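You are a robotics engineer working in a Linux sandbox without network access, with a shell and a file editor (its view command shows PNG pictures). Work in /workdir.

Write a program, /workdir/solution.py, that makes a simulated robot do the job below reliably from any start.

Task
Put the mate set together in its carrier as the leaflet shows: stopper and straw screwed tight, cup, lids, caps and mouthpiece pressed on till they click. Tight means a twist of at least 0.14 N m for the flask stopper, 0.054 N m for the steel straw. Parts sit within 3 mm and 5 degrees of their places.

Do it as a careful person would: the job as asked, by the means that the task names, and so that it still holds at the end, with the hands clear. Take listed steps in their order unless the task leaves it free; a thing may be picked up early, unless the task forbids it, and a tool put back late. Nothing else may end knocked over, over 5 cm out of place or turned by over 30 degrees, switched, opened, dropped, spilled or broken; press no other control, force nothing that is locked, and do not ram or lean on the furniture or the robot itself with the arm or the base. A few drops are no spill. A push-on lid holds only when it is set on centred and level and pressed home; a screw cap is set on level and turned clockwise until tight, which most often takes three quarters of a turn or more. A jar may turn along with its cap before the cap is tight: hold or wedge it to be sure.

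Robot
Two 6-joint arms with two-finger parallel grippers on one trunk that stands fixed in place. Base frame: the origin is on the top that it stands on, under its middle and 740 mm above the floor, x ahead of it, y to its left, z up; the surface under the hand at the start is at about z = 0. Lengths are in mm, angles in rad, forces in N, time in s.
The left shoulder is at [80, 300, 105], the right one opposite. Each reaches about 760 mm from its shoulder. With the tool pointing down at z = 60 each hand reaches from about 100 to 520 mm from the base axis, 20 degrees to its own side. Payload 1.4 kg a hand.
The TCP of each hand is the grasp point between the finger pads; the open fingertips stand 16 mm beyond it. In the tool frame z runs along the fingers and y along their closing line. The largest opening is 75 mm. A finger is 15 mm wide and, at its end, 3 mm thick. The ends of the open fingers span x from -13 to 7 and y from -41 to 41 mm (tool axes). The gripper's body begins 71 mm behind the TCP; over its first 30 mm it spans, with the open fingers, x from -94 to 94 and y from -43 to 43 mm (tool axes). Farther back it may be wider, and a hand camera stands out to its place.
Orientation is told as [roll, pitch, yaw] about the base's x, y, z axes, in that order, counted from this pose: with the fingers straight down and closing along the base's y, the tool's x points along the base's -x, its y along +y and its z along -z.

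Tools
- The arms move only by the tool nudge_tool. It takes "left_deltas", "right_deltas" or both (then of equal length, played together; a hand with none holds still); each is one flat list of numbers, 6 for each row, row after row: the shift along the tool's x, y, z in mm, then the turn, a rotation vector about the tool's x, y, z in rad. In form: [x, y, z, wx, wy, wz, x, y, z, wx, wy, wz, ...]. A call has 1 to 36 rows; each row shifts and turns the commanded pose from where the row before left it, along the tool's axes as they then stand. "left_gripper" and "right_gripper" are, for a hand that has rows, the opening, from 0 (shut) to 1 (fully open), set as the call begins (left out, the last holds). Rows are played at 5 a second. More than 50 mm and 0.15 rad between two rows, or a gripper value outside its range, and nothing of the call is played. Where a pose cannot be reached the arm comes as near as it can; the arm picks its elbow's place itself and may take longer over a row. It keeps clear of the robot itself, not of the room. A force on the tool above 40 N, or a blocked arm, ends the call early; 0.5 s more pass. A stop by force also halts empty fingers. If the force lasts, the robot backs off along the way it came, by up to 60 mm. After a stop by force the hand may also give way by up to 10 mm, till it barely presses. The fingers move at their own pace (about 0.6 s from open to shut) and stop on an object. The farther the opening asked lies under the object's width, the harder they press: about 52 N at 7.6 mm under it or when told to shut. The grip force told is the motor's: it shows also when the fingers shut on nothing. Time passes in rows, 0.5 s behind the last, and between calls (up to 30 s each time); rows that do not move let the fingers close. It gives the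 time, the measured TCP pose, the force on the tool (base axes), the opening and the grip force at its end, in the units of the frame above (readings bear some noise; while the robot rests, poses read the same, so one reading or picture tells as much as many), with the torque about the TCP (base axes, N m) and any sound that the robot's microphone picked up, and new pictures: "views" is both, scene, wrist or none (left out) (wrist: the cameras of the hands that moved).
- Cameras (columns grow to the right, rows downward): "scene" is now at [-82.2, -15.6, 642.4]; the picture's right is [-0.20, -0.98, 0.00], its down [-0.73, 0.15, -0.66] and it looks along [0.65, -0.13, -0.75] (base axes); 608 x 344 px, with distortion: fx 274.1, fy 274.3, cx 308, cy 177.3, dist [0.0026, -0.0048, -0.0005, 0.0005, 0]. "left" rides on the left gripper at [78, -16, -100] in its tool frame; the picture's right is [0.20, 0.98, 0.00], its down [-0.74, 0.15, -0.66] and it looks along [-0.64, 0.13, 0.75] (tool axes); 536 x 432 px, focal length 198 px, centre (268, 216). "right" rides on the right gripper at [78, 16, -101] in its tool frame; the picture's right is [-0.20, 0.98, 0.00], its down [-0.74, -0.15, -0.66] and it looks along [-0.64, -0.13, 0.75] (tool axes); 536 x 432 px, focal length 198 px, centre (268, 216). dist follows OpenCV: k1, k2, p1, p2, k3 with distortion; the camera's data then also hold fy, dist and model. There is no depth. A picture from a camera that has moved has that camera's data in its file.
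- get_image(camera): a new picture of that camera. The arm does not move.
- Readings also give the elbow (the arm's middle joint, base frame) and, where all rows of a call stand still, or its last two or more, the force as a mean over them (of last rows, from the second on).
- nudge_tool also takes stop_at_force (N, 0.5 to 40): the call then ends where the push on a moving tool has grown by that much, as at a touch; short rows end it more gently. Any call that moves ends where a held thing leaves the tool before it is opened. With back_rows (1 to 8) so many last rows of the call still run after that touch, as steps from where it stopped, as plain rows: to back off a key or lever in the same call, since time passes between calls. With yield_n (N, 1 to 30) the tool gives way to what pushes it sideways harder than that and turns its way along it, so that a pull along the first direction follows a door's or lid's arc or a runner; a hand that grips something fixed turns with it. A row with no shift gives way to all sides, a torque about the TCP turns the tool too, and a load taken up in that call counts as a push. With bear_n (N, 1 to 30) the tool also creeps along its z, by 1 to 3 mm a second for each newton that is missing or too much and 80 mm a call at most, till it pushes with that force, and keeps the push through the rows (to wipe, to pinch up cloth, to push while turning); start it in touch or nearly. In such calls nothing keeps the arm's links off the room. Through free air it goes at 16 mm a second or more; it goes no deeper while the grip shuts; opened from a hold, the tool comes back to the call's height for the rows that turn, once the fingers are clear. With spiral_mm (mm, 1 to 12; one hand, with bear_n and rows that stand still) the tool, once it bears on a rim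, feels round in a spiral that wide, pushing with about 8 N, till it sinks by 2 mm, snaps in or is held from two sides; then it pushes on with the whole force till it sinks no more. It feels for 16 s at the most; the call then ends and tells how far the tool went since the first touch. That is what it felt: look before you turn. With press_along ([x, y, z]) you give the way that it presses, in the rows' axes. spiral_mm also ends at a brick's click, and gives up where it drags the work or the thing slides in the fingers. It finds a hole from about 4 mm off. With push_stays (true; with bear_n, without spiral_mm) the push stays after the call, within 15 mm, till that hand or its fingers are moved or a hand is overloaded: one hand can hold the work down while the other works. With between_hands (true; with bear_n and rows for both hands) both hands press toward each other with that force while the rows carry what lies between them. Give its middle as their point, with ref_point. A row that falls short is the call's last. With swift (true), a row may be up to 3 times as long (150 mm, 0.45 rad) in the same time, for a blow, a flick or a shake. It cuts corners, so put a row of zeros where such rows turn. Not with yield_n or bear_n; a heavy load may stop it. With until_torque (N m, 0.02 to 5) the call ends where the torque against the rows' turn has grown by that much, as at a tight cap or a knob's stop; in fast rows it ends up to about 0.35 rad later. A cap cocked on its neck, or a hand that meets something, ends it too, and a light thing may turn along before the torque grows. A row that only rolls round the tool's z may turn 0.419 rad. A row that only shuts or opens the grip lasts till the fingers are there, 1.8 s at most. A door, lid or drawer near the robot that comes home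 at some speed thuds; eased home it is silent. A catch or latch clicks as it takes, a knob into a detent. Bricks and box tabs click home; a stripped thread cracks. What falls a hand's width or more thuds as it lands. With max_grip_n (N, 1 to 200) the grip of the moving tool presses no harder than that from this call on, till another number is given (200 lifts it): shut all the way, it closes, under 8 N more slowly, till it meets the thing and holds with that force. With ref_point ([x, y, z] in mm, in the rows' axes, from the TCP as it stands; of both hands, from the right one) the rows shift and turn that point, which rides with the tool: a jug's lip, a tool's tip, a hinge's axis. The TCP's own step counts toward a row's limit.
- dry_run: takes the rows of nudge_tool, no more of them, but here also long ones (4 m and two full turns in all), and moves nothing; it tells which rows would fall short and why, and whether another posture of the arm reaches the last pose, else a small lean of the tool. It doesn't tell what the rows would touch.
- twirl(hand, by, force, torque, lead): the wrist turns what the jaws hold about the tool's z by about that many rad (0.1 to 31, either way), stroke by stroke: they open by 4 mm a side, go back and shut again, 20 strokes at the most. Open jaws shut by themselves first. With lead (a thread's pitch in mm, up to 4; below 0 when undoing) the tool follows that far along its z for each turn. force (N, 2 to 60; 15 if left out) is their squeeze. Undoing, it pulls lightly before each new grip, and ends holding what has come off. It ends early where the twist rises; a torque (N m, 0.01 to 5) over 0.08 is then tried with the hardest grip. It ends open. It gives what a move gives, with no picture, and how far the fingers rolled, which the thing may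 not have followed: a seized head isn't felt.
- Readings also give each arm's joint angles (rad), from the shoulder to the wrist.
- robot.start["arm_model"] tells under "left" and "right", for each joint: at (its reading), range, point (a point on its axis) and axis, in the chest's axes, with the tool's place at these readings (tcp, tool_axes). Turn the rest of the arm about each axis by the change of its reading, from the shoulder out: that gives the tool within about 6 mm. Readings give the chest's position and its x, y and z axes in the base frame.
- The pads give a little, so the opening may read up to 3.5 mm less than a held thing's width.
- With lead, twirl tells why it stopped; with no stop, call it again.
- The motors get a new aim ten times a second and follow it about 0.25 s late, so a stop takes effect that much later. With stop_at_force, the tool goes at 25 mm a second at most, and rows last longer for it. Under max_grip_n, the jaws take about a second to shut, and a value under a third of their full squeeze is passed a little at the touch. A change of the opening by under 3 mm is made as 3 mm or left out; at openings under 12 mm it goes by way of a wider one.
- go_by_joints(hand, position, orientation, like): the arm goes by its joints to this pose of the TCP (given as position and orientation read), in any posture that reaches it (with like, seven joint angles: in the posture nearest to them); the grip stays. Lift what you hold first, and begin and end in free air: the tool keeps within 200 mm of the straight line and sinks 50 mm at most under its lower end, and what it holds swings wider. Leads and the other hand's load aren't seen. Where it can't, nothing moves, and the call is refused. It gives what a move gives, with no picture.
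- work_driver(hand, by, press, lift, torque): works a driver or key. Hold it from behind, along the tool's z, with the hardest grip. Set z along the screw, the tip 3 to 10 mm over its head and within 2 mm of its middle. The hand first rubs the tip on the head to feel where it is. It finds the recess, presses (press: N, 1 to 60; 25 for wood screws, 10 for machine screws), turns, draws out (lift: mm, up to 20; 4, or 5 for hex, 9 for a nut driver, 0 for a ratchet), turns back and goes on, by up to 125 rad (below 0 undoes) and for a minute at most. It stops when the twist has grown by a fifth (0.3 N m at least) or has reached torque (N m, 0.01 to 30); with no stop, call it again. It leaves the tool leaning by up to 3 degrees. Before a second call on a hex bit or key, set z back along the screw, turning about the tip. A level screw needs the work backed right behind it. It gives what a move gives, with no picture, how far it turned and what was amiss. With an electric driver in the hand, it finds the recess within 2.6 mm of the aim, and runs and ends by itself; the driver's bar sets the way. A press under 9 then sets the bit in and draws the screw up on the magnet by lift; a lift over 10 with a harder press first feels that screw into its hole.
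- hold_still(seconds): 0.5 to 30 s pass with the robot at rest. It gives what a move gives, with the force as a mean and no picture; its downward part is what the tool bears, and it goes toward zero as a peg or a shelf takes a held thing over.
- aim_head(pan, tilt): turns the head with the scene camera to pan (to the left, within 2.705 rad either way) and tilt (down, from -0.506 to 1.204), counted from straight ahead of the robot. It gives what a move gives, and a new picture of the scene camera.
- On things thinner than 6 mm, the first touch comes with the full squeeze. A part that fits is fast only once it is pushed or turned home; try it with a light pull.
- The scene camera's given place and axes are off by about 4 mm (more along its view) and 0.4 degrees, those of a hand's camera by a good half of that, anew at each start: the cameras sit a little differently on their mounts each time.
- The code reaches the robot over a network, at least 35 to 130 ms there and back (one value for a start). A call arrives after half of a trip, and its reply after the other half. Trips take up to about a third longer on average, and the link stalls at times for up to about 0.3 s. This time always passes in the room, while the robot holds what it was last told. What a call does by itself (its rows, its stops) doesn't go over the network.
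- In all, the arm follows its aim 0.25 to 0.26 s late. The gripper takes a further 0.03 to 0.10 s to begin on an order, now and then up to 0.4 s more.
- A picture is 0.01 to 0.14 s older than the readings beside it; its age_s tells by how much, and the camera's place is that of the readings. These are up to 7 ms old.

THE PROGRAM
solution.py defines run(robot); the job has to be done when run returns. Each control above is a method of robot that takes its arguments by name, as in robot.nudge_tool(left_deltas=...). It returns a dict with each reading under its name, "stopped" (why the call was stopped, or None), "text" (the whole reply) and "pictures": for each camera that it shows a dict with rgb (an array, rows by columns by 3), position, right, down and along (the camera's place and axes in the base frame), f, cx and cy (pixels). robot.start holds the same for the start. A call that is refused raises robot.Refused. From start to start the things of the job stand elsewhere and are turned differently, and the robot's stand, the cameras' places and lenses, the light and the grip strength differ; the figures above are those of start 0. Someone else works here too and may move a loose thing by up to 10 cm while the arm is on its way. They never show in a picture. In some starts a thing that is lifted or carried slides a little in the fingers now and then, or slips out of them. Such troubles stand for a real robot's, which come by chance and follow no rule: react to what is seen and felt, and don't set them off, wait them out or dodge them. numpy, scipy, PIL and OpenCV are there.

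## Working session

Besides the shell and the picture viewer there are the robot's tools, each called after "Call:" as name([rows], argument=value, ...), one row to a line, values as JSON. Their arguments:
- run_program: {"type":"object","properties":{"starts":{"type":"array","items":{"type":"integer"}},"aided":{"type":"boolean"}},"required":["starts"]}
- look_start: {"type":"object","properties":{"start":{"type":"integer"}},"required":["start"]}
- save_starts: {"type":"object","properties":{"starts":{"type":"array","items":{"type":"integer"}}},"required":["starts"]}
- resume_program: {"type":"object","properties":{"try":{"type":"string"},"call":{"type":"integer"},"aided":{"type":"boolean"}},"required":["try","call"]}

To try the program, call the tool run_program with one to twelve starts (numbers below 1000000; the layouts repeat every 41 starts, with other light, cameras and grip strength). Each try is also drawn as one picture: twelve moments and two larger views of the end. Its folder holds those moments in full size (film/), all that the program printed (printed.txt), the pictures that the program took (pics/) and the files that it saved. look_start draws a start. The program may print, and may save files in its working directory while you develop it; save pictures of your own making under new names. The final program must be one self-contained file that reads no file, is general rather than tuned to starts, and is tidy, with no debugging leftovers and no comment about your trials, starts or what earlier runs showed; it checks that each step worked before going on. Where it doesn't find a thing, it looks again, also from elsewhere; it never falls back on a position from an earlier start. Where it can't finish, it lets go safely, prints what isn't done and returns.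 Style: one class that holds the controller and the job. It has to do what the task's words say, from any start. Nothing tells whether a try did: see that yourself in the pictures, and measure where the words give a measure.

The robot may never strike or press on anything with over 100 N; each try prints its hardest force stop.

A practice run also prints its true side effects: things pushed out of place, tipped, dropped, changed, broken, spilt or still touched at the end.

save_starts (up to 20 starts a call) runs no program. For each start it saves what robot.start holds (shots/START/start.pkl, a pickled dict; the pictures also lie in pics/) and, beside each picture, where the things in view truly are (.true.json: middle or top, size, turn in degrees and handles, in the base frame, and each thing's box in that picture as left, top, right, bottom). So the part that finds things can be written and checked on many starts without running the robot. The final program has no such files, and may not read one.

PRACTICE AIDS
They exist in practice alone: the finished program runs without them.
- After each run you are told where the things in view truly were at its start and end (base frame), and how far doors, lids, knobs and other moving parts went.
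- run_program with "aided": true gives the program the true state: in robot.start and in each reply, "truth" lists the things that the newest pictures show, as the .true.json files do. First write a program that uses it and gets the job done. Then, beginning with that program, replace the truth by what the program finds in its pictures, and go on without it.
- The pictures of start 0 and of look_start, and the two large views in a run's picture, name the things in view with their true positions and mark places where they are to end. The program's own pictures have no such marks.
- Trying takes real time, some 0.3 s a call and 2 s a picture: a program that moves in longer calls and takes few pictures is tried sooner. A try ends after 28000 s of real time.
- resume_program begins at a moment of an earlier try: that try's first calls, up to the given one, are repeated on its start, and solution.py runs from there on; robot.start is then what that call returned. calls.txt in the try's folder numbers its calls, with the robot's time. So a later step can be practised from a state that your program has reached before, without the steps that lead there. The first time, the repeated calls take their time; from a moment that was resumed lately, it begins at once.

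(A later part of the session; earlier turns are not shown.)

Call:
run_program(starts=[1,2,3,9], aided=true)

```text
start 1: the program ran to its end; ended at 794 s after 292 calls; force stops 1, the hardest at 40 N; side effects: none; picture: runs/031_start1/film.png
truly, at the start (base frame, mm): mate carrier middle [290.0, -52.0, 37.0], turned 178.0 degrees; red flask middle [443.0, 326.0, 93.0], turned -100.0 degrees; yerba tin middle [436.0, 413.0, 50.0], turned -22.0 degrees; sugar tin middle [413.0, -471.0, 39.0], turned 109.0 degrees; wooden mate cup middle [583.0, -323.0, 44.0], turned 77.0 degrees; straw filter middle [515.0, -51.0, 26.0], turned 78.0 degrees; flask stopper middle [363.0, 211.0, 16.0], turned 170.0 degrees; steel flask cup middle [531.0, 311.0, 27.0], turned 159.0 degrees; green pouring lid middle [232.0, 263.0, 21.0], turned -69.0 degrees; yellow pouring lid middle [278.0, -162.0, 21.0], turned -72.0 degrees; yellow spout cap middle [523.0, -211.0, 9.0], turned 69.0 degrees; steel straw middle [455.0, -323.0, 72.0], turned -88.0 degrees; blue mouthpiece middle [456.0, -373.0, 42.0], turned -88.0 degrees; straw holder middle [455.0, -323.0, 20.0], turned 2.0 degrees; leaflet middle [667.0, -40.0, 133.0], turned -89.0 degrees
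truly, at the end (base frame, mm): mate carrier middle [306.0, -107.0, 37.0], turned -164.0 degrees; red flask middle [444.0, 328.0, 93.0], turned -101.0 degrees; yerba tin middle [436.0, 413.0, 50.0], turned -22.0 degrees; sugar tin middle [146.0, 11.0, 22.0], turned -45.0 degrees; wooden mate cup middle [583.0, -323.0, 44.0], turned 77.0 degrees; straw filter middle [515.0, -51.0, 26.0], turned 78.0 degrees; flask stopper middle [116.0, -279.0, 19.0], turned -45.0 degrees; steel flask cup middle [165.0, 81.0, 27.0], turned 129.0 degrees; green pouring lid middle [230.0, 187.0, 21.0], turned -56.0 degrees; green spout cap middle [358.0, -497.0, 13.0], turned 161.0 degrees; yellow pouring lid middle [288.0, -193.0, 21.0], turned -90.0 degrees; yellow spout cap middle [65.0, 17.0, 9.0], turned 3.0 degrees

start 2: the program ran to its end; ended at 956 s after 347 calls; force stops 0; side effects: none; picture: runs/031_start2/film.png
truly, at the start (base frame, mm): mate carrier middle [359.0, 87.0, 37.0], turned 101.0 degrees; red flask middle [374.0, 616.0, 93.0], turned -114.0 degrees; yerba tin middle [186.0, 478.0, 50.0], turned 75.0 degrees; sugar tin middle [386.0, -353.0, 39.0], turned 52.0 degrees; wooden mate cup middle [554.0, -199.0, 44.0], turned -176.0 degrees; straw filter middle [523.0, 55.0, 26.0], turned -117.0 degrees; flask stopper middle [216.0, 382.0, 16.0], turned -63.0 degrees; steel flask cup middle [519.0, 513.0, 27.0], turned 150.0 degrees; green pouring lid middle [374.0, 417.0, 21.0], turned 155.0 degrees; green spout cap middle [509.0, 163.0, 9.0], turned 48.0 degrees; yellow pouring lid middle [290.0, -212.0, 21.0], turned 120.0 degrees; yellow spout cap middle [604.0, -263.0, 9.0], turned 150.0 degrees; steel straw middle [403.0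, -193.0, 72.0], turned -83.0 degrees; blue mouthpiece middle [409.0, -243.0, 42.0], turned -83.0 degrees; straw holder middle [403.0, -193.0, 20.0], turned 7.0 degrees; leaflet middle [670.0, 147.0, 133.0], turned -91.0 degrees
truly, at the end (base frame, mm):

start 3: the program ran to its end; ended at 836 s after 316 calls; force stops 0; side effects: none; picture: runs/031_start3/film.png
truly, at the start (base frame, mm): mate carrier middle [198.0, 5.0, 37.0], turned -101.0 degrees; red flask middle [377.0, 179.0, 93.0], turned -144.0 degrees; yerba tin middle [476.0, 186.0, 50.0], turned 151.0 degrees; sugar tin middle [607.0, -330.0, 39.0], turned -83.0 degrees; wooden mate cup middle [354.0, -86.0, 44.0], turned -97.0 degrees; straw filter middle [461.0, -186.0, 26.0], turned -174.0 degrees; flask stopper middle [469.0, -135.0, 16.0], turned -109.0 degrees; steel flask cup middle [373.0, 413.0, 27.0], turned 161.0 degrees; green pouring lid middle [547.0, 366.0, 21.0], turned 98.0 degrees; green spout cap middle [371.0, 97.0, 9.0], turned 152.0 degrees; yellow pouring lid middle [551.0, -508.0, 21.0], turned -58.0 degrees; yellow spout cap middle [421.0, -437.0, 9.0], turned 142.0 degrees; steel straw middle [361.0, -218.0, 72.0], turned -67.0 degrees; blue mouthpiece middle [380.0, -264.0, 42.0], turned -67.0 degrees; straw holder middle [361.0, -218.0, 20.0], turned 23.0 degrees; leaflet middle [663.0, 26.0, 133.0], turned -85.0 degrees
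truly, at the end (base frame, mm): mate carrier middle [198.0, 5.0, 37.0], turned -101.0 degrees; red flask middle [377.0, 179.0, 93.0], turned -144.0 degrees; yerba tin middle [476.0, 186.0, 50.0], turned 151.0 degrees; sugar tin middle [464.0, -223.0, 22.0], turned -79.0 degrees; wooden mate cup middle [350.0, -59.0, 44.0], turned -105.0 degrees; straw filter middle [550.0, -108.0, 6.0], turned -36.0 degrees; flask stopper middle [485.0, -7.0, 16.0], turned 11.0 degrees; steel flask cup middle [373.0, 413.0, 27.0], turned 161.0 degrees; green pouring lid middle [485.0, 392.0, 19.0], turned -142.0 degrees; green spout cap middle [411.0, 84.0, 9.0], turned -150.0 degrees; yellow pouring lid middle [423.0, -10.0, 21.0], turned -68.0 degrees; yellow spout cap middle [540.0, -19.0, 9.0], turned 45.0 degrees; steel straw middle [502.0, 97.0, 8.0], turned 46.0 degrees; blue mouthpiece middle [267.0, -14.0, 7.0], turned 0.0 degrees; straw holder middle [359.0, -218.0, 20.0], turned 23.0 degrees; leaflet middle [663.0, 26.0, 133.0], turned -85.0 degrees

start 9: the program ran to its end; ended at 738 s after 273 calls; force stops 0; side effects: none; picture: runs/031_start9/film.png
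truly, at the start (base frame, mm): mate carrier middle [279.0, -69.0, 37.0], turned 4.0 degrees; red flask middle [533.0, 65.0, 93.0], turned -115.0 degrees; yerba tin middle [408.0, 236.0, 50.0], turned -62.0 degrees; wooden mate cup middle [636.0, -511.0, 44.0], turned 38.0 degrees; straw filter middle [263.0, -274.0, 26.0], turned -156.0 degrees; flask stopper middle [371.0, -259.0, 16.0], turned -10.0 degrees; steel flask cup middle [311.0, 64.0, 27.0], turned -27.0 degrees; green pouring lid middle [196.0, 320.0, 21.0], turned 100.0 degrees; green spout cap middle [593.0, 181.0, 9.0], turned 29.0 degrees; yellow pouring lid middle [160.0, -226.0, 21.0], turned -145.0 degrees; yellow spout cap middle [393.0, -321.0, 9.0], turned -71.0 degrees; steel straw middle [365.0, -495.0, 72.0], turned -91.0 degrees; blue mouthpiece middle [364.0, -545.0, 42.0], turned -91.0 degrees; leaflet middle [615.0, -228.0, 133.0], turned -90.0 degrees; straw holder middle [365.0, -495.0, 20.0], turned -1.0 degrees
truly, at the end (base frame, mm): mate carrier middle [279.0, -69.0, 37.0], turned 4.0 degrees; red flask middle [533.0, 65.0, 93.0], turned -115.0 degrees; yerba tin middle [409.0, 235.0, 50.0], turned -62.0 degrees; sugar tin middle [252.0, -428.0, 39.0], turned 34.0 degrees; wooden mate cup middle [636.0, -511.0, 44.0], turned 38.0 degrees; straw filter middle [329.0, 337.0, 6.0], turned -92.0 degrees; flask stopper middle [401.0, 453.0, 19.0], turned -106.0 degrees; steel flask cup middle [384.0, -339.0, 27.0], turned -81.0 degrees; green pouring lid middle [591.0, 353.0, 21.0], turned 79.0 degrees; green spout cap middle [549.0, 123.0, 9.0], turned 88.0 degrees; yellow pouring lid middle [160.0, -226.0, 21.0], turned -145.0 degrees; yellow spout cap middle [299.0, 343.0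, 9.0], turned -22.0 degrees; steel straw middle [368.0, 72.0, 8.0], turned -41.0 degrees; blue mouthpiece middle [175.0, 128.0, 7.0], turned -119.0 degrees; straw holder middle [364.0, -495.0, 20.0], turned -1.0 degrees
```

```bash
cd /workdir; wc src/*.py; cat solution.py | head -80
```

```text
   242   1628  11055 src/10_geometry.py
   223   1917  13952 src/20_shapes.py
    46    338   2595 src/22_parts.py
   176   1307   9912 src/25_pictures.py
   129    745   6498 src/30_state.py
   220   1589  13235 src/40_motion.py
   359   2490  21689 src/50_seeing.py
   153   1256  10037 src/55_plans.py
   324   1946  18038 src/60_handling.py
   111    574   5315 src/80_job.py
  1983  13790 112326 total
import sys,os
os.environ['OMP_NUM_THREADS']='1'
sys.path.insert(0,'/workdir')
from dv import *
def f(J):
    J.survey();rng=np.random.default_rng(int(abs(J.where('carrier')[0,3]*100)));gone=[];extra=[]
    ob=J.obstacles;J.obstacles=lambda *a,**k:ob(*a,**k)+extra
    def drop(name):
        J.find(name)
        o=[(m[3:8].max(),h,p[3:8].reshape(-1,5)[np.argmax(m[3:8]+p[3:8,:,4]*8)]) for h in HANDS for p,m in [J.grasp_merits(h,name,J.where(name))]]
        m,h,p=max(o,key=lambda x:x[0])
        if m<-50: return
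        spots=J.free_spots(name);J.pick(name,SimpleNamespace(hand=h,pick=p))
        for s in spots:
            z=max(PARTS[name].grip[0]+50,rng.uniform(120,190));g=np.r_[s[:2,3],z,bearing_of(s[:3,3]-arm_base(h)),p[4]]
            if np.linalg.norm((s[:3,3]-arm_base(h))[:2])>300 and J.attempt(J.travel,h,g): break
        big=SHAPES[name].height>70
        t=tool_frame(np.r_[pose_of(J.where(h))[:4],1.3])
        J.command(h,J.command_for(h,np.array([t]+[t@frame(axes=spin(2,a)) for a in([] if big else np.array([.6,1.2,1.9])*rng.choice([-1,1]))])))
        J.set_fingers(h,75);del J.things[name];J.missed.discard(name);J.command(h,[J.command_for(h,t)]);J.robot.hold_still(seconds=4);J.park(h);J.overview(0)
        T=J.robot.truth[name];log('DROPPED',J.yaws(name));gone.append(name);extra.append(prism(*T['centre'][:2],T['foot_top_z'][1],max(SHAPES[name].height/2,25)))
    names=['mouthpiece','straw','yellow cap','green cap','stopper','steel cup','green lid','yellow lid','filter']+[['sugar tin','mate cup','flask'][rng.integers(3)]]
    for n in names:
        if not J.attempt(drop,n): J.attempt(J.recover)
    for h in HANDS: J.park(h)
    log(J.robot.n,'OVERVIEWS')
    for pan in(.45,-.45,0): J.observe(J.overview(pan))
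    J.save('dropped')
    for n in gone:
        T=J.robot.truth[n];log(J.robot.n,'LOOK',n,T);J.attempt(J.look_around,n,np.r_[T['centre'][:2],20],3)
def run(robot): go(robot,None,f)
```

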